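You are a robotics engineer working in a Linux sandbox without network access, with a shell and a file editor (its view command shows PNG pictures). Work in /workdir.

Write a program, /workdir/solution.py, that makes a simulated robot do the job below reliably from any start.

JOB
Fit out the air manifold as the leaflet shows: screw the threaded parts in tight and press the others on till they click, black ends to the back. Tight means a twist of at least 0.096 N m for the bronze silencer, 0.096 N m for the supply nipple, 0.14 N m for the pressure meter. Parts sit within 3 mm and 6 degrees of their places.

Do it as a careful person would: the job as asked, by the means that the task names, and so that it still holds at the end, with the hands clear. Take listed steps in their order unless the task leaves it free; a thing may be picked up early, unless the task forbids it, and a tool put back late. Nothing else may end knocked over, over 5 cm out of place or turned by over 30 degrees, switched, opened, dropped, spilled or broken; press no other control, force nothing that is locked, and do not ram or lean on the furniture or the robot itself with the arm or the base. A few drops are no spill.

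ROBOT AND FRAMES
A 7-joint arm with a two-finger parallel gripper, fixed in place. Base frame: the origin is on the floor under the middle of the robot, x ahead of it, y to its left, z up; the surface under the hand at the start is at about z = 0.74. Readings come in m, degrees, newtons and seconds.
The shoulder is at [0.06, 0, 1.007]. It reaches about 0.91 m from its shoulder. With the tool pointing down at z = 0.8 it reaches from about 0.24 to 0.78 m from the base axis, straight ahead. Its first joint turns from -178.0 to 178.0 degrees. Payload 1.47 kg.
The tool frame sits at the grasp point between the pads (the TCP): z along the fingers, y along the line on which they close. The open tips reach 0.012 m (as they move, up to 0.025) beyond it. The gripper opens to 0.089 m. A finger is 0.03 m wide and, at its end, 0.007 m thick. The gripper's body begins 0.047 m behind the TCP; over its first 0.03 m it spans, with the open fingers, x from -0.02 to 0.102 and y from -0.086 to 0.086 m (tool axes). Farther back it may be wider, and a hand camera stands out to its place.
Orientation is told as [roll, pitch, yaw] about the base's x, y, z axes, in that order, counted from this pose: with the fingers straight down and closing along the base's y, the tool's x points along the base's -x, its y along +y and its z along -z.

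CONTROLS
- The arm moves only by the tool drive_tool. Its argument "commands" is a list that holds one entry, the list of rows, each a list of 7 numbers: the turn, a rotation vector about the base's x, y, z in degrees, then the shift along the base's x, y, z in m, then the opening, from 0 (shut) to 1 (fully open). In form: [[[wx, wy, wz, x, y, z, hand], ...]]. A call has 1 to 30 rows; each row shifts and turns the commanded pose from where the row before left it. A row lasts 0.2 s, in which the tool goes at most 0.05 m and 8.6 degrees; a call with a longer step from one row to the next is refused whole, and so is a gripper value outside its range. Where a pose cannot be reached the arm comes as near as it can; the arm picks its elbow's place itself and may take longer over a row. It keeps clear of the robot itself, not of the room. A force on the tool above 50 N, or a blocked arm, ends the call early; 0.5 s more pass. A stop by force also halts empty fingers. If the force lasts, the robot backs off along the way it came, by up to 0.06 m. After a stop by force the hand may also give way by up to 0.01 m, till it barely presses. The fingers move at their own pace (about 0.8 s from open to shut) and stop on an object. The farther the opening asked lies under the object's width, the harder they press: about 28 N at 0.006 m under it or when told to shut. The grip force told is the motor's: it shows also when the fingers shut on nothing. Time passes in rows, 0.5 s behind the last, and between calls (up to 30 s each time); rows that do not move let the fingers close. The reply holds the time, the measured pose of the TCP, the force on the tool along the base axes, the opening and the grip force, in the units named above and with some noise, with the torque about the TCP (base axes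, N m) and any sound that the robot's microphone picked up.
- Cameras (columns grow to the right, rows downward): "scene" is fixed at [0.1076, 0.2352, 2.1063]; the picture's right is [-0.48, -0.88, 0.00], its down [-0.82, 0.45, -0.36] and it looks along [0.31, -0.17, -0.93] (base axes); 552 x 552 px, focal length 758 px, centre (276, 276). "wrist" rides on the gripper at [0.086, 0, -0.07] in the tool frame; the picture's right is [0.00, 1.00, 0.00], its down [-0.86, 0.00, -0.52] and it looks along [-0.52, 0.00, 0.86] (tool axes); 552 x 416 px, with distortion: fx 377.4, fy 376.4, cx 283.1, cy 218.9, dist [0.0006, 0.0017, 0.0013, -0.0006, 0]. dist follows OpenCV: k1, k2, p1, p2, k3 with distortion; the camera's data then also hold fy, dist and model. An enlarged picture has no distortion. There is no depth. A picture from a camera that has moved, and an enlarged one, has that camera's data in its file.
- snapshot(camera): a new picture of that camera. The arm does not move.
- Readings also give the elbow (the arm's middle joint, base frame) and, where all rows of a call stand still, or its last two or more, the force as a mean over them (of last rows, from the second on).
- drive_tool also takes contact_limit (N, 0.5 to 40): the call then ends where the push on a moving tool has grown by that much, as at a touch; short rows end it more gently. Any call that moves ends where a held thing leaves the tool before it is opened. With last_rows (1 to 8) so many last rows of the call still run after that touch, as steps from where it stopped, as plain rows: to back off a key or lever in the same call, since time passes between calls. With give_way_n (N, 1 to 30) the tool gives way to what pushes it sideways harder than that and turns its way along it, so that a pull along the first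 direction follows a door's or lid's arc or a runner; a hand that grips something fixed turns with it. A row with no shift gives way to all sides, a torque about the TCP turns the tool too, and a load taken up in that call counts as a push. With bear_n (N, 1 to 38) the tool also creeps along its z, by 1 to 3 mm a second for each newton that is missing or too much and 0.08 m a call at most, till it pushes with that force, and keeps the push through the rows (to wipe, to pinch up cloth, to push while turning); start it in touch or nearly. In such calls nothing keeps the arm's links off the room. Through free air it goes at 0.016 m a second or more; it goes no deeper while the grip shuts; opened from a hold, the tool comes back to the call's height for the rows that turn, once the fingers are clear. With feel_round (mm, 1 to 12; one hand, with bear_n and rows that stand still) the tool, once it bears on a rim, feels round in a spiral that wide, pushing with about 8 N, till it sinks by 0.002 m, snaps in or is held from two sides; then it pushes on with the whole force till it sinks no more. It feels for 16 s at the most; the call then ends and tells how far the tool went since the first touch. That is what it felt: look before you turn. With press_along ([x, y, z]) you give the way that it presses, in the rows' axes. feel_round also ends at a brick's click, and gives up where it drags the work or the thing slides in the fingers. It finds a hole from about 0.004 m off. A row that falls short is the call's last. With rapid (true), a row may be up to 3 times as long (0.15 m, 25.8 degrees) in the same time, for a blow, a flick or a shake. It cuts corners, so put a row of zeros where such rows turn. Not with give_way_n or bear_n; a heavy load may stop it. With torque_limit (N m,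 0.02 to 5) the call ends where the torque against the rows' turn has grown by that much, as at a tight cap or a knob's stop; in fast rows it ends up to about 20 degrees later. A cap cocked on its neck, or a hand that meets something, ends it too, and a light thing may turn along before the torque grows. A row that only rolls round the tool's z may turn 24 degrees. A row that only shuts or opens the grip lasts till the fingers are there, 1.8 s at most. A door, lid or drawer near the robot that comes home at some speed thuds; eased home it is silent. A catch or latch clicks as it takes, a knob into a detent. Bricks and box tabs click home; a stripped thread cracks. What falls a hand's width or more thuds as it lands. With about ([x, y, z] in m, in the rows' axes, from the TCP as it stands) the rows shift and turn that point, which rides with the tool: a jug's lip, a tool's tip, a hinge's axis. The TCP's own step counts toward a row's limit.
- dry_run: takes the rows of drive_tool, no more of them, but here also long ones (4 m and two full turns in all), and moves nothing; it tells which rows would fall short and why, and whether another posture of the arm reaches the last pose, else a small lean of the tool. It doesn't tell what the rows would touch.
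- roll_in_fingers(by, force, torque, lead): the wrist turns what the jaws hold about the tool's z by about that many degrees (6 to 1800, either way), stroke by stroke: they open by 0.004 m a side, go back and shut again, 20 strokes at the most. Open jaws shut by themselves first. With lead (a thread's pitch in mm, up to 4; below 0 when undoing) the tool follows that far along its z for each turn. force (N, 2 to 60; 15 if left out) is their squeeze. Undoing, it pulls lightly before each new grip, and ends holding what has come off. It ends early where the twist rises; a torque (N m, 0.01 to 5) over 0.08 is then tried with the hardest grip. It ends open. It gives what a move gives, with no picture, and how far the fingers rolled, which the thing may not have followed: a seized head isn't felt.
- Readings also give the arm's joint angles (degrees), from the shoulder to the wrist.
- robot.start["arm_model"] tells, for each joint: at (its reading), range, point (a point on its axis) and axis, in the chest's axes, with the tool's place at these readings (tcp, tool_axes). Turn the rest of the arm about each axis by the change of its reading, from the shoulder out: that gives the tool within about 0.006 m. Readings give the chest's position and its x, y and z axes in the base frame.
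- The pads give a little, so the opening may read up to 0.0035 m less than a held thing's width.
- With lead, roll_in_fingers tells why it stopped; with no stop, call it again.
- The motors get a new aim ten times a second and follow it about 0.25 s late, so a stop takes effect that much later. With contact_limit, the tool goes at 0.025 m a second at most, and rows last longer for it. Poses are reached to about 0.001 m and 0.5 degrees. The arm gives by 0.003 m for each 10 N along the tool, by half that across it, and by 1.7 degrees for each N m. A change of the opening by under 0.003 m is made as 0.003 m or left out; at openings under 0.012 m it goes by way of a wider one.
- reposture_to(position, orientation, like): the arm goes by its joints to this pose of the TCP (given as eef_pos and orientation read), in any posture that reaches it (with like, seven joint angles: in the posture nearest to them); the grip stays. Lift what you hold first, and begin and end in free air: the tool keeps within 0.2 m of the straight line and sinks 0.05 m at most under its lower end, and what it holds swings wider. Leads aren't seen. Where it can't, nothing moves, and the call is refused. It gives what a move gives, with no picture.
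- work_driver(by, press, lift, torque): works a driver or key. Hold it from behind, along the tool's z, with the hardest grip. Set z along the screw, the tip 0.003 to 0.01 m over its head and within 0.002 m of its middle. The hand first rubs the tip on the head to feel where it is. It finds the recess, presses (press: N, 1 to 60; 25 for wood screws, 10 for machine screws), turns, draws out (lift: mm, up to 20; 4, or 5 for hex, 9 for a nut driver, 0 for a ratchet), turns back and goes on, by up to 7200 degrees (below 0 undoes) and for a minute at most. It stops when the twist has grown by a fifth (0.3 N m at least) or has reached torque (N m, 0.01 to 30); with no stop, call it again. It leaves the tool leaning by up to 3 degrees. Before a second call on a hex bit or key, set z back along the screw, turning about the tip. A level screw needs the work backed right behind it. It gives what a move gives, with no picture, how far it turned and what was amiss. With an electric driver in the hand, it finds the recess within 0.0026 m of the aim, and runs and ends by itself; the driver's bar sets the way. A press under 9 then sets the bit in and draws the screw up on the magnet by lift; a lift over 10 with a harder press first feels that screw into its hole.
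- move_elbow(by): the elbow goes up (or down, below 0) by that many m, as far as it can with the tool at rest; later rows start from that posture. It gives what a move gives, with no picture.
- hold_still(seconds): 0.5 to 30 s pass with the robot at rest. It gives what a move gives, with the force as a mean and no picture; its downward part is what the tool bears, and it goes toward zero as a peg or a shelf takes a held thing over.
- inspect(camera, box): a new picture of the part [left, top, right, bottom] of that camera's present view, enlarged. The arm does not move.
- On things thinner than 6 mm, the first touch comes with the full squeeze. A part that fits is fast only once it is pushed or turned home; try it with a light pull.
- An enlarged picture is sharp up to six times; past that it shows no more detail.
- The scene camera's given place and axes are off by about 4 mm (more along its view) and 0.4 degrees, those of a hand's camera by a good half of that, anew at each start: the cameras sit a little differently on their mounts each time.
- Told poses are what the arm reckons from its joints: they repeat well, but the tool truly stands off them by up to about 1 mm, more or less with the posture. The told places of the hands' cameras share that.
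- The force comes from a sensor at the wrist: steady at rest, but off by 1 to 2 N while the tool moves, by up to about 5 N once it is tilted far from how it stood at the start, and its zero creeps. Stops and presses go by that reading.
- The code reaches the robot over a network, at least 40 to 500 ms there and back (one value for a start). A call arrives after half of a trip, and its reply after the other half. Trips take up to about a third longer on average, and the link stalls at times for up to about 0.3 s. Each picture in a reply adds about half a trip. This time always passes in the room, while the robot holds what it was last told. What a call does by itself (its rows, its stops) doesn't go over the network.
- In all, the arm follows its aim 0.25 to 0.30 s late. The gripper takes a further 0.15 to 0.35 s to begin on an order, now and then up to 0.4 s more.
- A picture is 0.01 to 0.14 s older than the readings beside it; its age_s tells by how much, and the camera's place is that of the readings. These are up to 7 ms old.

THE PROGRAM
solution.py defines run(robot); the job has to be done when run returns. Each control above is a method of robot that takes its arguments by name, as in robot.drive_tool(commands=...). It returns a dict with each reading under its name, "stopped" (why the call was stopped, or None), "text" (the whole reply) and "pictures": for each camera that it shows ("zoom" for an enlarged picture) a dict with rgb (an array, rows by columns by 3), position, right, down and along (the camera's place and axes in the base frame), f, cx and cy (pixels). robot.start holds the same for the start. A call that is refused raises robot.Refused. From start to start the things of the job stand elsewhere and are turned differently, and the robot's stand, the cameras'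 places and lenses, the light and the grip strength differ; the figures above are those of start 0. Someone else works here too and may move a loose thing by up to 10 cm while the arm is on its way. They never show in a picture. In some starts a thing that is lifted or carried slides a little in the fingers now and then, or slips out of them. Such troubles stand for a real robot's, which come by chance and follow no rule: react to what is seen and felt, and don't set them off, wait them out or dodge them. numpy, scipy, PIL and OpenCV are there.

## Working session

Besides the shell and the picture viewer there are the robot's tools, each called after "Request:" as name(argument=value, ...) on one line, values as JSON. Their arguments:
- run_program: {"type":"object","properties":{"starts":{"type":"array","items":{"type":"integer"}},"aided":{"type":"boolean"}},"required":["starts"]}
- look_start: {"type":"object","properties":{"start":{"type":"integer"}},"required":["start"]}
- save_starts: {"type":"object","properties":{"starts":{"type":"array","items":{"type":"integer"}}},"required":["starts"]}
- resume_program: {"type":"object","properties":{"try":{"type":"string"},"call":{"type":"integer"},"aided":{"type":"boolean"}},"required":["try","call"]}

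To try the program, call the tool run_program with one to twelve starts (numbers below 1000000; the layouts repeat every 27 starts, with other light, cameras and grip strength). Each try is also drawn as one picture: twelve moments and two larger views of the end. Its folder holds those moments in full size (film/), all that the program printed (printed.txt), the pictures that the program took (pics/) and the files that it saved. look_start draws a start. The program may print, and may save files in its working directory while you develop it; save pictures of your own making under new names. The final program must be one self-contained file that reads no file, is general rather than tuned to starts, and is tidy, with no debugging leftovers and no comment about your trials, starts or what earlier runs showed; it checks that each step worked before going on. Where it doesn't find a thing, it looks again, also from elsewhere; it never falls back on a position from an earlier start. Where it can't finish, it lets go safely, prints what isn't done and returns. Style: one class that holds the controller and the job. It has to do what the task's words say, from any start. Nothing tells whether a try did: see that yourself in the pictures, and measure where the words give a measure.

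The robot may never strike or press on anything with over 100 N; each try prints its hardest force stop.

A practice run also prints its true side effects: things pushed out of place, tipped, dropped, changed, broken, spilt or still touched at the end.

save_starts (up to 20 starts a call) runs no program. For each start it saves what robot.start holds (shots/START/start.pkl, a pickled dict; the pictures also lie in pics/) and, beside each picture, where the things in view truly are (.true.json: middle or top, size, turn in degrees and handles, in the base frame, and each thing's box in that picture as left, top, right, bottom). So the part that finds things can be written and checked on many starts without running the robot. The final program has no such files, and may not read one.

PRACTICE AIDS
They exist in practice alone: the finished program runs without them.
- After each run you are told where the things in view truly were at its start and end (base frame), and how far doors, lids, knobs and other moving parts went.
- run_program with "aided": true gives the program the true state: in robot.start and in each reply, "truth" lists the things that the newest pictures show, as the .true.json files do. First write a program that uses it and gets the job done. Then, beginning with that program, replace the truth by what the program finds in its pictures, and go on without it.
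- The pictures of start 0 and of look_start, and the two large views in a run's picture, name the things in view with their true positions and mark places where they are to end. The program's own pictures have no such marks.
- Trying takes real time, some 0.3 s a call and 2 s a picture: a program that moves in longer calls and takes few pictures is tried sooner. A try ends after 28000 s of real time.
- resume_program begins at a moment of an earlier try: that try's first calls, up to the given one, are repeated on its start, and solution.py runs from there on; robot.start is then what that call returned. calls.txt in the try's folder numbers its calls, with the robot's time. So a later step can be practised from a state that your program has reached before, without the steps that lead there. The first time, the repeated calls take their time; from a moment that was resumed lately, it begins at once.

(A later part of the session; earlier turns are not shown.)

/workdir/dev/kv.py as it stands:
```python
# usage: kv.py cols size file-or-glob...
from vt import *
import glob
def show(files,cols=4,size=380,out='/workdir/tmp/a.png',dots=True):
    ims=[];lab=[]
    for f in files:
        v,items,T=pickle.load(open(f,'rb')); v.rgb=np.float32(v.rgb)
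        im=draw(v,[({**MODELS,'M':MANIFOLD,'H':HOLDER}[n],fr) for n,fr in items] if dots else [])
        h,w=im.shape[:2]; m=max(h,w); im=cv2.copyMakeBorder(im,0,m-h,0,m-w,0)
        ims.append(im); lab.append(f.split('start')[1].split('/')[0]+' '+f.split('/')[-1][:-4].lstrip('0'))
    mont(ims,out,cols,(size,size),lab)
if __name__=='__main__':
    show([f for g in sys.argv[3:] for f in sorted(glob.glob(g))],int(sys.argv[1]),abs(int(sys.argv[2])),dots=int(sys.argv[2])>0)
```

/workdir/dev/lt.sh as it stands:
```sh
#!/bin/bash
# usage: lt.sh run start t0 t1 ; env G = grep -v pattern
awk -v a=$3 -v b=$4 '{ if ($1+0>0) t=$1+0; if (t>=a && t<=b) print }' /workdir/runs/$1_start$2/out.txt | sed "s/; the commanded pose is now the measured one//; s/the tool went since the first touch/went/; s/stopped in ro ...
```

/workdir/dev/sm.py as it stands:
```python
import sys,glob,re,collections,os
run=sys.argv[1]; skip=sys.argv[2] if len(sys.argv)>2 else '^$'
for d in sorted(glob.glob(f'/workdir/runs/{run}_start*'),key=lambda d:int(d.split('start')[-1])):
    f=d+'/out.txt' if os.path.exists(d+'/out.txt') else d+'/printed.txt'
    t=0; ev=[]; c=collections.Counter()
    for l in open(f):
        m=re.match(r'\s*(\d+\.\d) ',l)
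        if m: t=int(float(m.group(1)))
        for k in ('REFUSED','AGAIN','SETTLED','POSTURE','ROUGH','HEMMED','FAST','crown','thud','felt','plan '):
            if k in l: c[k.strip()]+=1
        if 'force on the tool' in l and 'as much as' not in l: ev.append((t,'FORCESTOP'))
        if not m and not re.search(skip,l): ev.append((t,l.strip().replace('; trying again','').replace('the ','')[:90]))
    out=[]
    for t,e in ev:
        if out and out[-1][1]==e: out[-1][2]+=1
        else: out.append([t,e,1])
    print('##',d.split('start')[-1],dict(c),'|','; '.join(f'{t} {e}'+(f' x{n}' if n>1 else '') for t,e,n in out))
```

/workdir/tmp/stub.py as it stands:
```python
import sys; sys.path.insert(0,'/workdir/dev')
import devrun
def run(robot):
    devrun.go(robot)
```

```bash
cd /workdir; ls tmp | head -80; ls runs | head -12; ls runs/001*/ runs/001*/pics 2>/dev/null | head -40
```

```text
a.png
b.png
built.py
leaf.png
m0.png
m1.png
m2.png
p2a.txt
p2b.txt
stub.py
stub_resume.py
v018.py
v020.py
x.py
008_start1
008_start10
008_start11
008_start14
008_start17
008_start23
008_start24
008_start26
008_start3
008_start5
008_start8
008_start9
```

View /workdir/tmp/leaf.png

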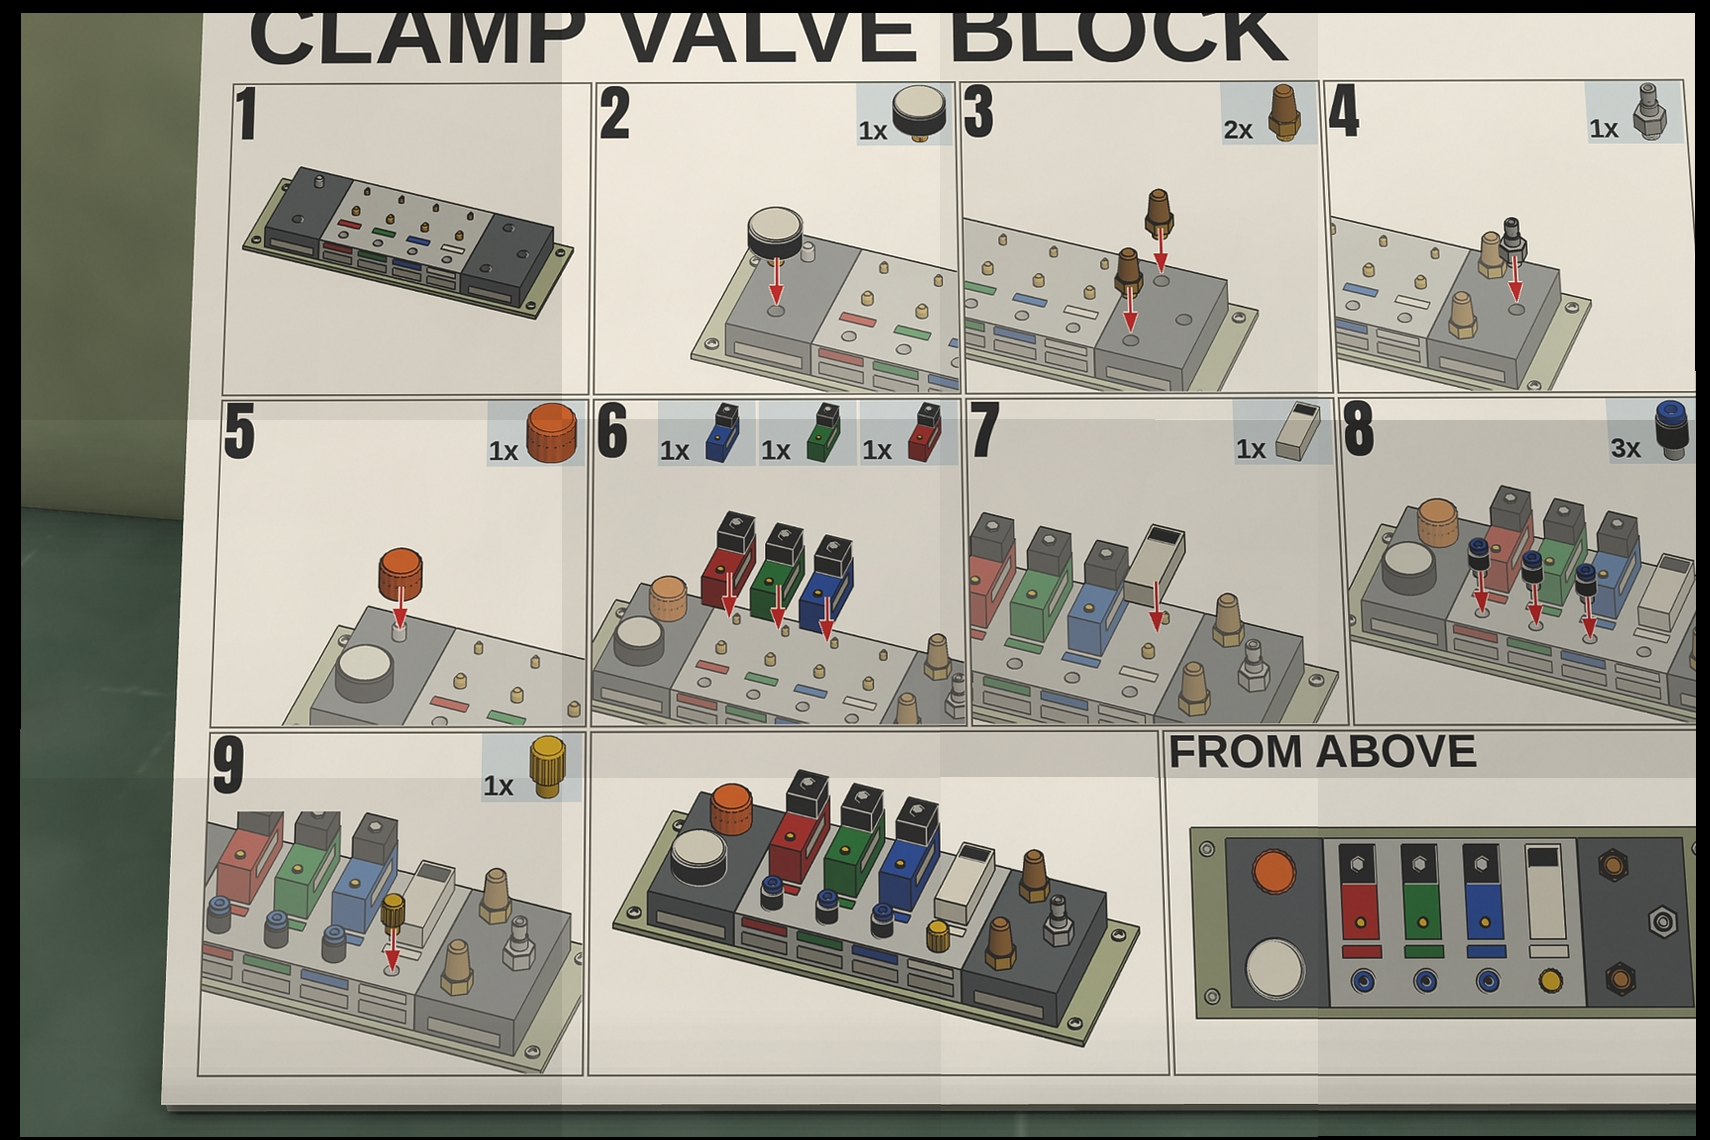

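```bash
cd /workdir; cp tmp/stub.py solution.py
```

```text
(no output)
```

Request:
run_program(starts=[27,28,29,36,37,42,43,44,50,51,52,53], aided=true)

```text
start 27: the program ran to its end; ended at 1978 s after 1065 calls; force stops 0; side effects: none; picture: runs/021_start27/film.png
truly, at the start (base frame, m): red solenoid valve middle [0.488, 0.298, 0.752], turned 135.0 degrees; green solenoid valve middle [0.403, 0.034, 0.752], turned 38.0 degrees; blue solenoid valve middle [0.701, 0.326, 0.752], turned 114.0 degrees; blanking plate middle [0.592, 0.314, 0.749], turned 25.0 degrees; hose fitting middle [0.525, -0.446, 0.748], turned 179.0 degrees; hose fitting middle [0.428, -0.192, 0.748], turned -56.0 degrees; hose fitting middle [0.709, -0.283, 0.748], turned -35.0 degrees; port stopper middle [0.678, -0.151, 0.748], turned 169.0 degrees; bronze silencer middle [0.415, -0.097, 0.749], turned 128.0 degrees; bronze silencer middle [0.469, -0.352, 0.749], turned 26.0 degrees; supply nipple middle [0.659, -0.22, 0.75], turned 157.0 degrees; pressure meter middle [0.637, -0.294, 0.759], turned 175.0 degrees; regulator cap middle [0.686, -0.042, 0.752], turned 72.0 degrees
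truly, at the end (base frame, m): red solenoid valve middle [0.585, 0.063, 0.801], turned -90.0 degrees; green solenoid valve middle [0.585, 0.021, 0.801], turned -90.0 degrees; blue solenoid valve middle [0.585, -0.021, 0.801], turned -90.0 degrees; blanking plate middle [0.585, -0.063, 0.785], turned -90.0 degrees; hose fitting middle [0.527, -0.021, 0.782], turned 178.0 degrees; hose fitting middle [0.527, 0.021, 0.782], turned -75.0 degrees; hose fitting middle [0.527, 0.063, 0.782], turned -72.0 degrees; port stopper middle [0.527, -0.063, 0.78], turned 47.0 degrees; bronze silencer middle [0.602, -0.11, 0.79], turned 73.0 degrees; bronze silencer middle [0.528, -0.11, 0.79], turned -135.0 degrees; supply nipple middle [0.565, -0.141, 0.789], turned -165.0 degrees; pressure meter middle [0.535, 0.122, 0.786], turned -132.0 degrees; regulator cap middle [0.598, 0.12, 0.788], turned 93.0 degrees; valve block leaflet middle [0.855, 0.005, 0.873], turned -81.0 degrees

start 28: the program ran to its end; ended at 1877 s after 840 calls; force stops 0; side effects: none; picture: runs/021_start28/film.png
truly, at the start (base frame, m): red solenoid valve middle [0.64, 0.372, 0.752], turned 102.0 degrees; green solenoid valve middle [0.491, 0.026, 0.752], turned -95.0 degrees; blue solenoid valve middle [0.707, 0.101, 0.752], turned -12.0 degrees; blanking plate middle [0.482, 0.139, 0.749], turned -145.0 degrees; hose fitting middle [0.584, -0.45, 0.748], turned -15.0 degrees; hose fitting middle [0.414, 0.008, 0.748], turned 35.0 degrees; hose fitting middle [0.85, -0.251, 0.748], turned 142.0 degrees; port stopper middle [0.488, -0.151, 0.748], turned -33.0 degrees; bronze silencer middle [0.714, -0.066, 0.749], turned -102.0 degrees; bronze silencer middle [0.708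, -0.121, 0.749], turned -21.0 degrees; supply nipple middle [0.75, -0.193, 0.75], turned -178.0 degrees; pressure meter middle [0.577, -0.148, 0.759], turned -25.0 degrees; regulator cap middle [0.705, 0.275, 0.752], turned -125.0 degrees
truly, at the end (base frame, m): red solenoid valve middle [0.635, 0.113, 0.801], turned -90.0 degrees; green solenoid valve middle [0.635, 0.071, 0.801], turned -90.0 degrees; blue solenoid valve middle [0.635, 0.029, 0.801], turned -90.0 degrees; blanking plate middle [0.635, -0.013, 0.785], turned -90.0 degrees; hose fitting middle [0.577, 0.113, 0.782], turned -79.0 degrees; hose fitting middle [0.577, 0.029, 0.782], turned -72.0 degrees; hose fitting middle [0.577, 0.071, 0.782], turned -58.0 degrees; port stopper middle [0.577, -0.013, 0.78], turned -48.0 degrees; bronze silencer middle [0.578, -0.06, 0.79], turned -134.0 degrees; bronze silencer middle [0.652, -0.06, 0.79], turned -118.0 degrees; supply nipple middle [0.615, -0.091, 0.789], turned 77.0 degrees; pressure meter middle [0.585, 0.172, 0.786], turned 21.0 degrees; regulator cap middle [0.648, 0.17, 0.788], turned -135.0 degrees; valve block leaflet middle [0.889, 0.099, 0.873], turned -81.0 degrees

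start 29: the program ran to its end; ended at 1643 s after 836 calls; force stops 0; side effects: none; picture: runs/021_start29/film.png
truly, at the start (base frame, m): red solenoid valve middle [0.647, 0.175, 0.752], turned 43.0 degrees; green solenoid valve middle [0.539, 0.243, 0.752], turned -30.0 degrees; blue solenoid valve middle [0.355, 0.001, 0.752], turned -139.0 degrees; blanking plate middle [0.652, 0.285, 0.749], turned 45.0 degrees; hose fitting middle [0.683, -0.48, 0.748], turned -56.0 degrees; hose fitting middle [0.454, -0.262, 0.748], turned -127.0 degrees; hose fitting middle [0.731, -0.151, 0.748], turned -100.0 degrees; port stopper middle [0.386, -0.249, 0.748], turned 141.0 degrees; bronze silencer middle [0.551, -0.61, 0.749], turned 54.0 degrees; bronze silencer middle [0.439, -0.43, 0.749], turned -163.0 degrees; supply nipple middle [0.712, -0.399, 0.75], turned 103.0 degrees; pressure meter middle [0.446, -0.137, 0.759], turned -83.0 degrees; regulator cap middle [0.523, -0.226, 0.752], turned 137.0 degrees
truly, at the end (base frame, m): red solenoid valve middle [0.635, -0.087, 0.801], turned -90.0 degrees; green solenoid valve middle [0.635, -0.129, 0.801], turned -90.0 degrees; blue solenoid valve middle [0.635, -0.171, 0.801], turned -90.0 degrees; blanking plate middle [0.635, -0.213, 0.785], turned -90.0 degrees; hose fitting middle [0.577, -0.171, 0.782], turned -122.0 degrees; hose fitting middle [0.577, -0.129, 0.782], turned -152.0 degrees; hose fitting middle [0.577, -0.087, 0.782], turned -131.0 degrees; port stopper middle [0.577, -0.213, 0.78], turned -176.0 degrees; bronze silencer middle [0.652, -0.26, 0.79], turned -150.0 degrees; bronze silencer middle [0.578, -0.26, 0.792], turned -151.0 degrees; supply nipple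 middle [0.615, -0.291, 0.789], turned -167.0 degrees; pressure meter middle [0.585, -0.028, 0.786], turned -66.0 degrees; regulator cap middle [0.648, -0.03, 0.788], turned 171.0 degrees; valve block leaflet middle [0.857, -0.122, 0.873], turned -90.0 degrees

start 36: the program ran to its end; ended at 1715 s after 879 calls; force stops 0; side effects: none; picture: runs/021_start36/film.png
truly, at the start (base frame, m): red solenoid valve middle [0.629, 0.305, 0.752], turned -112.0 degrees; green solenoid valve middle [0.72, -0.038, 0.752], turned 109.0 degrees; blue solenoid valve middle [0.759, 0.354, 0.752], turned 107.0 degrees; blanking plate middle [0.663, 0.196, 0.749], turned 27.0 degrees; hose fitting middle [0.442, -0.048, 0.748], turned 158.0 degrees; hose fitting middle [0.465, -0.397, 0.748], turned 171.0 degrees; hose fitting middle [0.553, -0.362, 0.748], turned 66.0 degrees; port stopper middle [0.503, -0.142, 0.748], turned 144.0 degrees; bronze silencer middle [0.592, -0.235, 0.752], turned -84.0 degrees; bronze silencer middle [0.789, -0.377, 0.749], turned -23.0 degrees; supply nipple middle [0.723, -0.279, 0.75], turned 91.0 degrees; pressure meter middle [0.812, -0.287, 0.759], turned 137.0 degrees; regulator cap middle [0.522, 0.224, 0.752], turned -20.0 degrees
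truly, at the end (base frame, m): red solenoid valve middle [0.635, 0.013, 0.801], turned -90.0 degrees; green solenoid valve middle [0.635, -0.029, 0.801], turned -90.0 degrees; blue solenoid valve middle [0.635, -0.071, 0.801], turned -90.0 degrees; blanking plate middle [0.635, -0.113, 0.785], turned -90.0 degrees; hose fitting middle [0.577, -0.071, 0.782], turned -75.0 degrees; hose fitting middle [0.577, -0.029, 0.782], turned -42.0 degrees; hose fitting middle [0.577, 0.013, 0.782], turned -150.0 degrees; port stopper middle [0.577, -0.113, 0.78], turned -62.0 degrees; bronze silencer middle [0.652, -0.16, 0.79], turned -150.0 degrees; bronze silencer middle [0.578, -0.16, 0.79], turned 60.0 degrees; supply nipple middle [0.615, -0.191, 0.789], turned 61.0 degrees; pressure meter middle [0.585, 0.072, 0.786], turned 125.0 degrees; regulator cap middle [0.648, 0.07, 0.788], turned -29.0 degrees; valve block leaflet middle [0.881, 0.007, 0.873], turned -93.0 degrees

start 37: the program ran to its end; ended at 1731 s after 833 calls; force stops 0; side effects: none; picture: runs/021_start37/film.png
truly, at the start (base frame, m): red solenoid valve middle [0.671, 0.382, 0.752], turned -52.0 degrees; green solenoid valve middle [0.795, 0.343, 0.752], turned 176.0 degrees; blue solenoid valve middle [0.46, 0.124, 0.752], turned -99.0 degrees; blanking plate middle [0.507, 0.473, 0.749], turned -116.0 degrees; hose fitting middle [0.709, -0.147, 0.748], turned -172.0 degrees; hose fitting middle [0.705, -0.068, 0.748], turned -57.0 degrees; hose fitting middle [0.532, -0.367, 0.748], turned 146.0 degrees; port stopper middle [0.751, -0.332, 0.748], turned -26.0 degrees; bronze silencer middle [0.418, 0.039, 0.749], turned -62.0 degrees; bronze silencer middle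 [0.835, -0.295, 0.749], turned -126.0 degrees; supply nipple middle [0.494, -0.024, 0.75], turned 90.0 degrees; pressure meter middle [0.642, -0.156, 0.755], turned -170.0 degrees; regulator cap middle [0.513, 0.26, 0.752], turned 53.0 degrees
truly, at the end (base frame, m): red solenoid valve middle [0.635, 0.113, 0.801], turned -90.0 degrees; green solenoid valve middle [0.635, 0.071, 0.801], turned -90.0 degrees; blue solenoid valve middle [0.635, 0.029, 0.801], turned -90.0 degrees; blanking plate middle [0.635, -0.013, 0.785], turned -90.0 degrees; hose fitting middle [0.577, 0.029, 0.782], turned 69.0 degrees; hose fitting middle [0.577, 0.071, 0.782], turned -107.0 degrees; hose fitting middle [0.577, 0.113, 0.782], turned -78.0 degrees; port stopper middle [0.577, -0.013, 0.78], turned 32.0 degrees; bronze silencer middle [0.578, -0.06, 0.79], turned 75.0 degrees; bronze silencer middle [0.652, -0.06, 0.79], turned -105.0 degrees; supply nipple middle [0.615, -0.091, 0.789], turned -91.0 degrees; pressure meter middle [0.585, 0.172, 0.786], turned -150.0 degrees; regulator cap middle [0.648, 0.17, 0.788], turned 41.0 degrees; valve block leaflet middle [0.86, -0.009, 0.873], turned -94.0 degrees

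start 42: the program ran to its end; ended at 1778 s after 968 calls; force stops 0; side effects: none; picture: runs/021_start42/film.png
truly, at the start (base frame, m): red solenoid valve middle [0.62, 0.393, 0.752], turned 85.0 degrees; green solenoid valve middle [0.639, 0.535, 0.752], turned 160.0 degrees; blue solenoid valve middle [0.49, 0.538, 0.752], turned -14.0 degrees; blanking plate middle [0.438, 0.322, 0.749], turned -79.0 degrees; hose fitting middle [0.721, 0.245, 0.748], turned 161.0 degrees; hose fitting middle [0.422, -0.065, 0.748], turned 83.0 degrees; hose fitting middle [0.792, -0.087, 0.748], turned -96.0 degrees; port stopper middle [0.509, -0.004, 0.748], turned 145.0 degrees; bronze silencer middle [0.804, -0.256, 0.749], turned 119.0 degrees; bronze silencer middle [0.433, 0.018, 0.749], turned 35.0 degrees; supply nipple middle [0.721, 0.065, 0.75], turned 123.0 degrees; pressure meter middle [0.559, -0.332, 0.759], turned -111.0 degrees; regulator cap middle [0.534, 0.314, 0.752], turned -91.0 degrees
truly, at the end (base frame, m): red solenoid valve middle [0.635, 0.213, 0.801], turned -90.0 degrees; green solenoid valve middle [0.635, 0.171, 0.801], turned -90.0 degrees; blue solenoid valve middle [0.635, 0.129, 0.801], turned -90.0 degrees; blanking plate middle [0.635, 0.087, 0.785], turned -90.0 degrees; hose fitting middle [0.577, 0.213, 0.782], turned -18.0 degrees; hose fitting middle [0.577, 0.171, 0.782], turned 65.0 degrees; hose fitting middle [0.577, 0.129, 0.782], turned 117.0 degrees; port stopper middle [0.577, 0.087, 0.78], turned 36.0 degrees; bronze silencer middle [0.652, 0.04, 0.79], turned -61.0 degrees; bronze silencer middle [0.578, 0.04, 0.79], turned -72.0 degrees; supply nipple middle [0.615, 0.009, 0.789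], turned 103.0 degrees; pressure meter middle [0.585, 0.272, 0.786], turned -49.0 degrees; regulator cap middle [0.648, 0.27, 0.788], turned -103.0 degrees; valve block leaflet middle [0.889, 0.158, 0.873], turned -91.0 degrees

start 43: the program ran to its end; ended at 1562 s after 805 calls; force stops 0; side effects: none; picture: runs/021_start43/film.png
truly, at the start (base frame, m): red solenoid valve middle [0.591, 0.347, 0.752], turned 56.0 degrees; green solenoid valve middle [0.832, 0.281, 0.752], turned -81.0 degrees; blue solenoid valve middle [0.684, 0.254, 0.752], turned -57.0 degrees; blanking plate middle [0.541, -0.078, 0.749], turned -141.0 degrees; hose fitting middle [0.772, -0.305, 0.748], turned 153.0 degrees; hose fitting middle [0.561, -0.227, 0.748], turned 76.0 degrees; hose fitting middle [0.492, -0.259, 0.748], turned -46.0 degrees; port stopper middle [0.756, -0.154, 0.748], turned 34.0 degrees; bronze silencer middle [0.462, -0.121, 0.749], turned -29.0 degrees; bronze silencer middle [0.542, -0.161, 0.749], turned -122.0 degrees; supply nipple middle [0.686, -0.199, 0.749], turned -108.0 degrees; pressure meter middle [0.727, -0.365, 0.759], turned -123.0 degrees; regulator cap middle [0.525, 0.13, 0.752], turned 171.0 degrees
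truly, at the end (base frame, m): red solenoid valve middle [0.685, 0.063, 0.801], turned -90.0 degrees; green solenoid valve middle [0.685, 0.021, 0.801], turned -90.0 degrees; blue solenoid valve middle [0.685, -0.021, 0.801], turned -90.0 degrees; blanking plate middle [0.685, -0.063, 0.785], turned -90.0 degrees; hose fitting middle [0.627, 0.063, 0.782], turned -66.0 degrees; hose fitting middle [0.627, 0.021, 0.782], turned -76.0 degrees; hose fitting middle [0.627, -0.021, 0.782], turned -77.0 degrees; port stopper middle [0.627, -0.063, 0.78], turned 12.0 degrees; bronze silencer middle [0.628, -0.11, 0.79], turned -120.0 degrees; bronze silencer middle [0.702, -0.11, 0.79], turned -105.0 degrees; supply nipple middle [0.665, -0.141, 0.789], turned 119.0 degrees; pressure meter middle [0.635, 0.122, 0.786], turned -84.0 degrees; regulator cap middle [0.698, 0.12, 0.788], turned 170.0 degrees; valve block leaflet middle [0.954, -0.038, 0.873], turned -89.0 degrees

start 44: the program ran to its end; ended at 1664 s after 785 calls; force stops 0; side effects: none; picture: runs/021_start44/film.png
truly, at the start (base frame, m): red solenoid valve middle [0.683, 0.204, 0.752], turned -108.0 degrees; green solenoid valve middle [0.795, 0.241, 0.752], turned -50.0 degrees; blue solenoid valve middle [0.565, 0.415, 0.752], turned -113.0 degrees; blanking plate middle [0.508, 0.247, 0.749], turned 37.0 degrees; hose fitting middle [0.457, 0.066, 0.748], turned -77.0 degrees; hose fitting middle [0.714, -0.336, 0.748], turned 106.0 degrees; hose fitting middle [0.441, -0.438, 0.748], turned -36.0 degrees; port stopper middle [0.433, -0.34, 0.748], turned 170.0 degrees; bronze silencer middle [0.578, -0.447, 0.749], turned 173.0 degrees; bronze silencer middle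 [0.706, 0.004, 0.749], turned 80.0 degrees; supply nipple middle [0.442, -0.199, 0.75], turned -45.0 degrees; pressure meter middle [0.364, -0.283, 0.759], turned 131.0 degrees; regulator cap middle [0.388, 0.292, 0.752], turned 47.0 degrees
truly, at the end (base frame, m): red solenoid valve middle [0.585, 0.063, 0.801], turned -90.0 degrees; green solenoid valve middle [0.585, 0.021, 0.801], turned -90.0 degrees; blue solenoid valve middle [0.585, -0.021, 0.801], turned -90.0 degrees; blanking plate middle [0.585, -0.063, 0.785], turned -90.0 degrees; hose fitting middle [0.527, 0.021, 0.782], turned -70.0 degrees; hose fitting middle [0.527, 0.063, 0.782], turned -85.0 degrees; hose fitting middle [0.527, -0.021, 0.782], turned 52.0 degrees; port stopper middle [0.527, -0.063, 0.78], turned -42.0 degrees; bronze silencer middle [0.602, -0.11, 0.79], turned -133.0 degrees; bronze silencer middle [0.528, -0.11, 0.79], turned -136.0 degrees; supply nipple middle [0.565, -0.141, 0.789], turned 60.0 degrees; pressure meter middle [0.535, 0.122, 0.786], turned 162.0 degrees; regulator cap middle [0.598, 0.12, 0.788], turned 24.0 degrees; valve block leaflet middle [0.84, -0.08, 0.873], turned -89.0 degrees

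start 50: the program ran to its end; ended at 1806 s after 899 calls; force stops 0; side effects: none; picture: runs/021_start50/film.png
truly, at the start (base frame, m): red solenoid valve middle [0.599, 0.363, 0.752], turned -106.0 degrees; green solenoid valve middle [0.591, 0.572, 0.752], turned -73.0 degrees; blue solenoid valve middle [0.438, 0.335, 0.752], turned 115.0 degrees; blanking plate middle [0.665, -0.039, 0.749], turned -68.0 degrees; hose fitting middle [0.642, 0.191, 0.749], turned 65.0 degrees; hose fitting middle [0.71, -0.119, 0.748], turned -70.0 degrees; hose fitting middle [0.673, -0.206, 0.748], turned 116.0 degrees; port stopper middle [0.496, -0.202, 0.748], turned 151.0 degrees; bronze silencer middle [0.467, 0.115, 0.749], turned 32.0 degrees; bronze silencer middle [0.438, 0.021, 0.749], turned 17.0 degrees; supply nipple middle [0.448, -0.085, 0.75], turned 64.0 degrees; pressure meter middle [0.801, -0.237, 0.759], turned -131.0 degrees; regulator cap middle [0.428, 0.241, 0.752], turned 176.0 degrees
truly, at the end (base frame, m): red solenoid valve middle [0.585, 0.163, 0.801], turned -90.0 degrees; green solenoid valve middle [0.585, 0.121, 0.801], turned -90.0 degrees; blue solenoid valve middle [0.585, 0.079, 0.801], turned -90.0 degrees; blanking plate middle [0.585, 0.037, 0.785], turned -90.0 degrees; hose fitting middle [0.527, 0.121, 0.782], turned -52.0 degrees; hose fitting middle [0.527, 0.079, 0.782], turned 28.0 degrees; hose fitting middle [0.527, 0.163, 0.782], turned -86.0 degrees; port stopper middle [0.527, 0.037, 0.78], turned -90.0 degrees; bronze silencer middle [0.528, -0.01, 0.79], turned -104.0 degrees; bronze silencer middle [0.602, -0.01, 0.79], turned -89.0 degrees; supply nipple middle [0.565, -0.041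, 0.789], turned 2.0 degrees; pressure meter middle [0.535, 0.222, 0.786], turned 178.0 degrees; regulator cap middle [0.598, 0.22, 0.788], turned 156.0 degrees; valve block leaflet middle [0.849, 0.143, 0.873], turned -89.0 degrees

start 51: the program ran to its end; ended at 1720 s after 820 calls; force stops 0; side effects: none; picture: runs/021_start51/film.png
truly, at the start (base frame, m): red solenoid valve middle [0.475, 0.135, 0.752], turned 161.0 degrees; green solenoid valve middle [0.644, 0.548, 0.752], turned 70.0 degrees; blue solenoid valve middle [0.695, 0.262, 0.752], turned -146.0 degrees; blanking plate middle [0.632, 0.421, 0.749], turned -107.0 degrees; hose fitting middle [0.469, -0.076, 0.748], turned -76.0 degrees; hose fitting middle [0.69, -0.122, 0.748], turned 123.0 degrees; hose fitting middle [0.488, -0.371, 0.748], turned 43.0 degrees; port stopper middle [0.529, 0.045, 0.748], turned -158.0 degrees; bronze silencer middle [0.713, -0.078, 0.749], turned -173.0 degrees; bronze silencer middle [0.835, -0.262, 0.749], turned -49.0 degrees; supply nipple middle [0.488, -0.144, 0.75], turned 46.0 degrees; pressure meter middle [0.601, -0.137, 0.759], turned -112.0 degrees; regulator cap middle [0.45, 0.305, 0.752], turned 164.0 degrees
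truly, at the end (base frame, m): red solenoid valve middle [0.635, 0.113, 0.801], turned -90.0 degrees; green solenoid valve middle [0.635, 0.071, 0.801], turned -90.0 degrees; blue solenoid valve middle [0.635, 0.029, 0.801], turned -90.0 degrees; blanking plate middle [0.635, -0.013, 0.785], turned -90.0 degrees; hose fitting middle [0.577, 0.113, 0.782], turned -51.0 degrees; hose fitting middle [0.577, 0.071, 0.782], turned -74.0 degrees; hose fitting middle [0.577, 0.029, 0.782], turned 47.0 degrees; port stopper middle [0.577, -0.013, 0.78], turned -72.0 degrees; bronze silencer middle [0.652, -0.06, 0.79], turned -120.0 degrees; bronze silencer middle [0.578, -0.06, 0.79], turned -120.0 degrees; supply nipple middle [0.615, -0.091, 0.789], turned 74.0 degrees; pressure meter middle [0.585, 0.172, 0.786], turned -72.0 degrees; regulator cap middle [0.648, 0.17, 0.788], turned 136.0 degrees; valve block leaflet middle [0.871, 0.097, 0.873], turned -93.0 degrees

start 52: the program ran to its end; ended at 1779 s after 852 calls; force stops 0; side effects: none; picture: runs/021_start52/film.png
truly, at the start (base frame, m): red solenoid valve middle [0.555, 0.365, 0.752], turned 42.0 degrees; green solenoid valve middle [0.348, 0.291, 0.752], turned -147.0 degrees; blue solenoid valve middle [0.656, 0.373, 0.752], turned 26.0 degrees; blanking plate middle [0.341, 0.134, 0.749], turned 7.0 degrees; hose fitting middle [0.541, -0.072, 0.753], turned 15.0 degrees; hose fitting middle [0.471, 0.024, 0.748], turned 101.0 degrees; hose fitting middle [0.504, -0.22, 0.748], turned 78.0 degrees; port stopper middle [0.607, -0.099, 0.748], turned 35.0 degrees; bronze silencer middle [0.679, 0.099, 0.749], turned 2.0 degrees; bronze silencer middle [0.379, -0.092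, 0.749], turned -149.0 degrees; supply nipple middle [0.442, -0.15, 0.75], turned -61.0 degrees; pressure meter middle [0.693, -0.328, 0.759], turned -126.0 degrees; regulator cap middle [0.69, 0.245, 0.752], turned 112.0 degrees
truly, at the end (base frame, m): red solenoid valve middle [0.585, 0.163, 0.801], turned -90.0 degrees; green solenoid valve middle [0.585, 0.121, 0.801], turned -90.0 degrees; blue solenoid valve middle [0.585, 0.079, 0.801], turned -90.0 degrees; blanking plate middle [0.585, 0.037, 0.785], turned -90.0 degrees; hose fitting middle [0.527, 0.163, 0.782], turned 14.0 degrees; hose fitting middle [0.527, 0.079, 0.782], turned 18.0 degrees; hose fitting middle [0.527, 0.121, 0.782], turned 28.0 degrees; port stopper middle [0.527, 0.037, 0.78], turned 80.0 degrees; bronze silencer middle [0.602, -0.01, 0.79], turned -88.0 degrees; bronze silencer middle [0.528, -0.01, 0.79], turned -103.0 degrees; supply nipple middle [0.565, -0.041, 0.789], turned 61.0 degrees; pressure meter middle [0.535, 0.222, 0.786], turned -78.0 degrees; regulator cap middle [0.598, 0.22, 0.788], turned 105.0 degrees; valve block leaflet middle [0.855, 0.094, 0.873], turned -97.0 degrees

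start 53: the program ran to its end; ended at 1860 s after 878 calls; force stops 0; side effects: none; picture: runs/021_start53/film.png
truly, at the start (base frame, m): red solenoid valve middle [0.581, 0.52, 0.752], turned 48.0 degrees; green solenoid valve middle [0.504, 0.279, 0.752], turned -140.0 degrees; blue solenoid valve middle [0.65, 0.282, 0.752], turned -85.0 degrees; blanking plate middle [0.335, 0.337, 0.749], turned 114.0 degrees; hose fitting middle [0.699, -0.257, 0.748], turned -96.0 degrees; hose fitting middle [0.432, 0.058, 0.748], turned 1.0 degrees; hose fitting middle [0.333, -0.17, 0.748], turned -4.0 degrees; port stopper middle [0.77, -0.376, 0.748], turned 54.0 degrees; bronze silencer middle [0.361, -0.111, 0.749], turned 118.0 degrees; bronze silencer middle [0.655, -0.156, 0.749], turned -160.0 degrees; supply nipple middle [0.673, -0.094, 0.75], turned 176.0 degrees; pressure meter middle [0.455, -0.056, 0.76], turned 86.0 degrees; regulator cap middle [0.48, 0.468, 0.752], turned 165.0 degrees
truly, at the end (base frame, m): red solenoid valve middle [0.585, 0.113, 0.801], turned -90.0 degrees; green solenoid valve middle [0.585, 0.071, 0.801], turned -90.0 degrees; blue solenoid valve middle [0.585, 0.029, 0.801], turned -90.0 degrees; blanking plate middle [0.585, -0.013, 0.785], turned -90.0 degrees; hose fitting middle [0.527, 0.113, 0.782], turned 21.0 degrees; hose fitting middle [0.527, 0.029, 0.782], turned 4.0 degrees; hose fitting middle [0.527, 0.071, 0.782], turned 13.0 degrees; port stopper middle [0.527, -0.013, 0.78], turned -71.0 degrees; bronze silencer middle [0.602, -0.06, 0.79], turned -90.0 degrees; bronze silencer middle [0.528, -0.06, 0.79], turned -150.0 degrees; supply nipple middle [0.565, -0.091, 0.789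], turned -74.0 degrees; pressure meter middle [0.535, 0.172, 0.786], turned -26.0 degrees; regulator cap middle [0.598, 0.17, 0.788], turned 149.0 degrees; valve block leaflet middle [0.824, 0.032, 0.873], turned -92.0 degrees
```

```bash
cd /workdir; python3 dev/sm.py 021; grep -h -E " rolled [0-9]" runs/021_start*/out.txt runs/018_start*/out.txt | awk '{print $3}' | sort -n | tr '\n' ' '; echo; grep -n -B8 -A3 -E "rolled [0-9]" runs/021_start29/out.txt | sed -n 24,42p | cut -c1-220
```

```text
## 27 {'plan': 41, 'REFUSED': 8, 'SETTLED': 5, 'thud': 2, 'felt': 6} | 626 nipple: nipple slipped out of fingers x2; 936 red: red is not where it was; 1623 fitting: fitting slipped out of fingers x2; 1970 all parts are fitted
## 28 {'plan': 31, 'felt': 5, 'REFUSED': 4, 'HEMMED': 1, 'SETTLED': 3} | 1166 blue: no free way for arm; 1869 all parts are fitted
## 29 {'HEMMED': 1, 'plan': 31, 'REFUSED': 6, 'felt': 4, 'SETTLED': 1, 'ROUGH': 1, 'POSTURE': 2} | 1637 all parts are fitted
## 36 {'HEMMED': 2, 'plan': 33, 'SETTLED': 5, 'REFUSED': 6, 'ROUGH': 1, 'POSTURE': 1, 'felt': 3} | 1708 all parts are fitted
## 37 {'plan': 31, 'ROUGH': 1, 'SETTLED': 1, 'felt': 7, 'REFUSED': 3} | 599 nipple: nipple is not where it was; 1724 all parts are fitted
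## 42 {'plan': 36, 'REFUSED': 2, 'felt': 4, 'crown': 1, 'SETTLED': 1, 'ROUGH': 1} | 592 nipple: nipple slipped out of fingers; 613 nipple: fingers missed nipple x2; 1350 fitting: fitting slipped out of fingers x2; 1772 all parts are fitted
## 43 {'plan': 30, 'REFUSED': 3, 'SETTLED': 3, 'felt': 5} | 1556 all parts are fitted
## 44 {'plan': 29, 'felt': 4, 'REFUSED': 4, 'SETTLED': 2, 'HEMMED': 1, 'crown': 1} | 428 silencer: silencer is not where it was; 1658 all parts are fitted
## 50 {'plan': 34, 'REFUSED': 5, 'SETTLED': 2, 'felt': 8, 'HEMMED': 1} | 1800 all parts are fitted
## 51 {'plan': 30, 'felt': 6, 'REFUSED': 3, 'HEMMED': 1, 'POSTURE': 1, 'SETTLED': 1} | 1714 all parts are fitted
## 52 {'HEMMED': 2, 'plan': 32, 'REFUSED': 4, 'SETTLED': 1, 'POSTURE': 1, 'felt': 3} | 1772 all parts are fitted
## 53 {'plan': 32, 'felt': 8, 'REFUSED': 4, 'SETTLED': 2, 'HEMMED': 1, 'POSTURE': 1} | 961 red: red slipped out of fingers; 1379 fitting: fitting does not touch down where it should; 1853 all parts are fitted
304.0 1047.0 1049.0 1051.0 1057.0 1057.0 1058.0 1058.0 1058.0 1059.0 1060.0 1061.0 1061.0 1062.0 1063.0 1063.0 1063.0 1063.0 1063.0 1063.0 1064.0 1064.0 1064.0 1064.0 1064.0 1064.0 1065.0 1065.0 1065.0 1067.0 1067.0 1068.0 1069.0 1069.0 1069.0 1070.0 1070.0 1070.0 1070.0 1070.0 1070.0 1070.0 1070.0 1071.0 1071.0 1071.0 1071.0 1071.0 1071.0 1071.0 1071.0 1071.0 1073.0 1073.0 1073.0 1073.0 1074.0 1074.0 1074.0 1075.0 1077.0 1078.0 1078.0 1079.0 1080.0 1080.0 1080.0 1080.0 1081.0 1082.0 1082.0 1082.0 1082.0 1082.0 1083.0 1083.0 1083.0 1083.0 1084.0 1085.0 1089.0 1089.0 1091.0 1092.0 1092.0 1093.0 1093.0 1093.0 1093.0 1093.0 1093.0 1097.0 1098.0 1110.0 1144.0 
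54-  398.6 ===== silencer -37 -110 cpu 20.6
55-  409.3 study silencer shares 0.97 0.97 tilt 97.06 at [439.31, -431.2, 749.94] low 0.08
--
75-  512.2    held shares [0.86, 0.86, 0.75] shift [0.3, -0.2, 0.01] turn [-0.19, 1.22, 0.0]
76-  512.2    site share 0.67 [-0.02, 0.3, 0.02]
77-  516.6    beside True -0.09
78-  522.3    entry True [0.24, -0.14, 7.8] early 0.0 [-0.8, 0.7, 0.2]
79-  539.7    >> ['the tool went since the first touch: [0.0019, 0.0008, -0.0012]'] F [-6.9, 5.1, 9.8] w 0.02 z 0.81
80-  539.7    felt [2.04, 0.96, 2.8] [-6.9, 5.1, 9.8]
81-  541.4    upright [-1.44, -1.5, 1.7] [-0.5, -0.12, -0.0]
82-  578.0    >> ['fingers rolled: 304.0', 'strokes: 4', 'stopped: the twist at the wrist rose to the torque asked for'] F [-0.2, 0.3, -0.3] w 0.03 z 0.8
83:  578.0    rolled 304.0 [-0.76, 1.2, -7.6]
84-  579.8    proud 1.0 [-0.15, -0.02, 2.3]
85-  579.8 ===== nipple 0 -141 cpu 26.42
86-  587.3 study nipple shares 0.61 0.61 tilt 89.3 at [713.01, -400.0, 749.71] low -0.56
--
104-  669.5    grip 20.8 [-0.9, 2.5, -0.1]
105-  676.1    held shares [0.85, 0.84, 0.38] shift [0.31, -0.2, -0.02] turn [-0.18, 1.46, 0.1]
106-  676.1    site share 0.63 [-0.01, 0.36, -0.21]
```

```bash
cd /workdir/dev; G='push' W=170 ./lt.sh 021 29 490 580; for f in ../runs/0{17,18,21}_start*/out.txt; do awk -v f=$f '/entry/{e=$0; fl=""} /felt/{fl=$0} /upright/{if(fl!="") {print substr(f,9,12), e; print "      ", fl}} / rolled [0-9]/{if(fl!="") print "      ",$0; fl=""}' $f; done | sed 's/, /,/g; s/  */ /g' | cut -c1-120 | head -60;  python3 kv.py 3 430 '../runs/021_start29/k/0051[0-9]*site.pkl' '../runs/021_start29/k/0057[0-9]*proud.pkl' '../runs/021_start29/k/0039[0-9]*proud.pkl'
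```

```text
 490.3 plan silencer fit w 22.0 theta 0.08 lean 0.09 costs 2.29 0.32 early 0.0
 499.3 hover share 0.94 shift [0.63,-0.06,-0.07] [0.15,-0.25,-0.26]
 503.6 down [-0.24,0.01,0.47] False [-0.2,0.3,0.0]
 505.1 grip 21.3 [-1.0,1.6,0.1]
 512.2 held shares [0.86,0.86,0.75] shift [0.3,-0.2,0.01] turn [-0.19,1.22,0.0]
 512.2 site share 0.67 [-0.02,0.3,0.02]
 516.6 beside True -0.09
 522.3 entry True [0.24,-0.14,7.8] early 0.0 [-0.8,0.7,0.2]
 539.7 >> ['went: [0.0019,0.0008,-0.0012]'] F [-6.9,5.1,9.8] w 0.02 z 0.81
 539.7 felt [2.04,0.96,2.8] [-6.9,5.1,9.8]
 541.4 upright [-1.44,-1.5,1.7] [-0.5,-0.12,-0.0]
 578.0 >> ['fingers rolled: 304.0','strokes: 4','TIGHT'] F [-0.2,0.3,-0.3] w 0.03 z 0.8
 578.0 rolled 304.0 [-0.76,1.2,-7.6]
 579.8 proud 1.0 [-0.15,-0.02,2.3]
 579.8 ===== nipple 0 -141 cpu 26.42
017_start1/o 73.5 entry True [0.41,-0.14,7.21] early 0.0 [-0.7,-0.8,-0.3]
 90.9 felt [-0.19,0.16,4.21] [-3.0,-3.3,6.9]
 185.7 rolled 1096.0 [0.23,1.11,-7.39]
017_start18/ 405.5 entry True [0.62,-0.21,7.7] early 0.0 [0.8,0.3,0.0]
 423.1 felt [-0.48,0.09,3.5] [9.3,3.9,3.3]
 525.8 rolled 963.0 [1.46,-0.72,-6.4]
017_start18/ 636.7 entry True [0.53,0.29,7.92] early 0.0 [0.4,0.1,-0.5]
 646.8 felt [-0.27,0.19,3.82] [0.8,0.5,0.6]
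 733.0 rolled 1063.0 [1.21,-0.88,-2.59]
017_start2/o 498.6 entry True [0.47,-0.18,7.79] early 0.0 [-0.4,-0.7,0.0]
 506.7 felt [-0.83,0.02,4.09] [-0.2,-0.7,0.5]
 594.9 rolled 1084.0 [1.05,0.83,-3.41]
017_start2/o 730.4 entry True [0.48,-0.63,7.61] early 0.0 [0.0,-0.4,0.0]
 736.4 felt [0.28,0.07,3.71] [0.7,-0.5,1.2]
 822.1 rolled 1068.0 [1.02,1.13,-3.49]
017_start20/ 676.0 entry True [0.02,0.24,7.8] early 0.0 [-0.2,-0.4,0.3]
 681.7 felt [-0.38,0.04,4.0] [0.1,-0.3,1.0]
 770.2 rolled 1074.0 [-1.19,0.81,-5.11]
017_start22/ 724.2 entry True [0.11,-0.13,7.81] early 0.0 [-0.7,-0.2,0.2]
 731.6 felt [-0.39,0.17,3.41] [0.0,-0.2,0.5]
 818.9 rolled 1092.0 [-0.18,-0.94,-3.19]
017_start5/o 79.7 entry True [0.08,0.21,8.1] early 0.0 [-0.5,-0.1,-0.1]
 87.0 felt [-0.12,0.31,4.1] [0.3,0.2,0.3]
 175.4 rolled 1057.0 [1.11,-1.25,-3.11]
017_start9/o 138.6 entry True [0.4,0.47,8.21] early 0.0 [-0.3,0.0,-0.2]
 145.7 felt [-0.2,0.77,3.91] [0.1,0.5,0.6]
 231.0 rolled 1072.0 [-2.22,0.13,-1.6]
018_start11/ 363.8 entry True [0.36,-0.09,7.9] early 0.0 [0.1,0.0,-0.1]
 369.7 felt [-0.64,0.21,3.5] [1.1,0.2,-0.2]
 457.8 rolled 1084.0 [-1.27,0.01,-3.6]
018_start11/ 816.5 entry True [0.57,-0.24,7.71] early 0.0 [-0.2,-0.9,-0.3]
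 824.6 felt [-0.23,-0.54,3.51] [0.7,-0.6,0.2]
 900.4 rolled 1083.0 [-1.47,-0.52,-3.89]
018_start18/ 190.1 entry True [0.38,0.33,7.43] early 0.0 [0.1,0.1,-0.3]
 207.6 felt [-0.02,0.93,4.23] [0.1,-3.9,7.2]
 289.1 rolled 1082.0 [1.29,-0.48,-7.17]
018_start18/ 369.7 entry True [0.71,-0.14,8.0] early 0.0 [-0.3,0.2,-0.6]
 377.5 felt [1.51,1.46,3.6] [0.6,-0.3,-0.3]
 451.1 rolled 1089.0 [1.44,1.08,-3.7]
018_start18/ 791.5 entry True [-0.32,-0.39,8.39] early 0.0 [0.9,0.3,-0.1]
 799.5 felt [-0.52,-0.09,3.69] [0.5,0.3,0.6]
 871.6 rolled 1049.0 [1.98,0.19,-4.41]
018_start21/ 756.4 entry True [-0.14,-0.18,7.59] early 0.0 [-0.4,-0.1,0.3]
 773.9 felt [-0.54,-0.38,2.89] [-3.3,-4.2,4.9]
 846.6 rolled 1058.0 [1.65,-0.6,-3.71]
018_start22/ 492.3 entry True [0.63,-0.13,7.6] early 0.0 [-1.7,0.0,0.3]
 502.6 felt [-0.37,-0.03,4.0] [1.4,-0.1,1.5]
 575.1 rolled 1098.0 [-0.08,-1.41,-3.4]
018_start22/ 898.0 entry True [0.45,0.02,8.62] early 0.0 [-0.3,0.4,0.7]
 902.7 felt [0.35,1.52,3.42] [-0.7,-0.5,0.8]
 989.7 rolled 1070.0 [0.15,-1.05,-3.08]
018_start4/o 69.1 entry True [0.32,0.0,7.2] early 0.0 [-0.5,-0.3,-0.6]
 86.4 felt [-0.08,0.1,3.1] [6.0,-4.2,-0.5]
 199.0 rolled 1057.0 [0.05,-1.05,-5.8]
018_start4/o 309.7 entry True [0.39,-0.04,7.8] early 0.0 [-1.7,0.3,-0.2]
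 317.8 felt [0.09,0.16,4.4] [-0.4,0.1,0.7]
 403.9 rolled 1080.0 [0.89,-0.41,-5.5]
018_start7/o 116.1 entry True [0.02,0.4,7.6] early 0.0 [-0.2,-0.4,-0.8]
 133.6 felt [-0.48,0.3,4.3] [-4.0,-3.3,6.7]
 222.4 rolled 1070.0 [0.48,0.11,-7.3]
```

View /workdir/tmp/a.png

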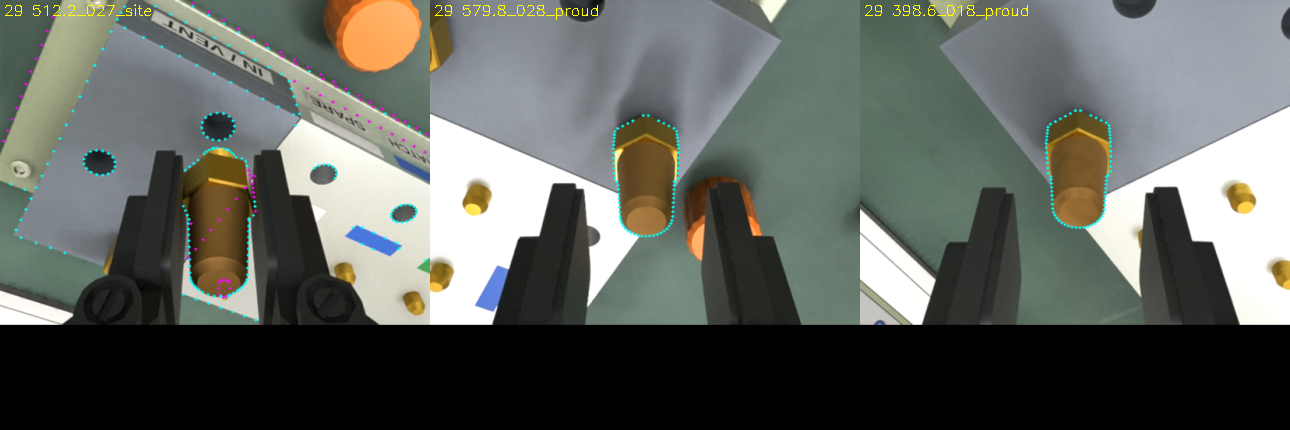

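```bash
cd /workdir; awk '$2>515 && $2<582' runs/021_start29/calls.txt; cat > solution.py <<'E'
import numpy as np
def run(robot):
    def show(tag,r):
        print(tag,r['t'],r['eef_pos'],r['orientation'],r['contact_force'],r['grip_width'],r['stopped'])
        print('    ',[l for l in r['text'].split('\n') if l.startswith(('the tool','fingers','strokes','heard'))])
    show('start',robot.start)
    w=robot.start['grip_width']; h=(0.017-0.007)/0.0889
    show('feel',robot.drive_tool(commands=[[[0]*6+[h]]*3],bear_n=7,feel_round=3,press_along=[0,0,-1]))
    h=(w+.008)/.0889
    show('open',robot.drive_tool(commands=[[[0]*6+[h]]]))
    show('still',robot.hold_still(seconds=1))
    show('zero',robot.drive_tool(commands=[[[0]*6+[h]]*2]))
    show('up',robot.drive_tool(commands=[[[0,0,0,0,0,.0017,h],[0]*6+[h]]]))
    show('still',robot.hold_still(seconds=1))
    for k in range(5): show('roll',robot.roll_in_fingers(by=270,lead=1.5,torque=.192))
E
```

```text
231 516.6 s drive_tool
232 517.7 s drive_tool
233 519.1 s drive_tool
234 520.6 s drive_tool
235 522.3 s drive_tool
236 539.7 s drive_tool
237 541.4 s drive_tool
238 542.5 s drive_tool
239 578.0 s roll_in_fingers
240 579.8 s drive_tool
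241 579.9 s inspect
242 581.5 s reposture_to
```

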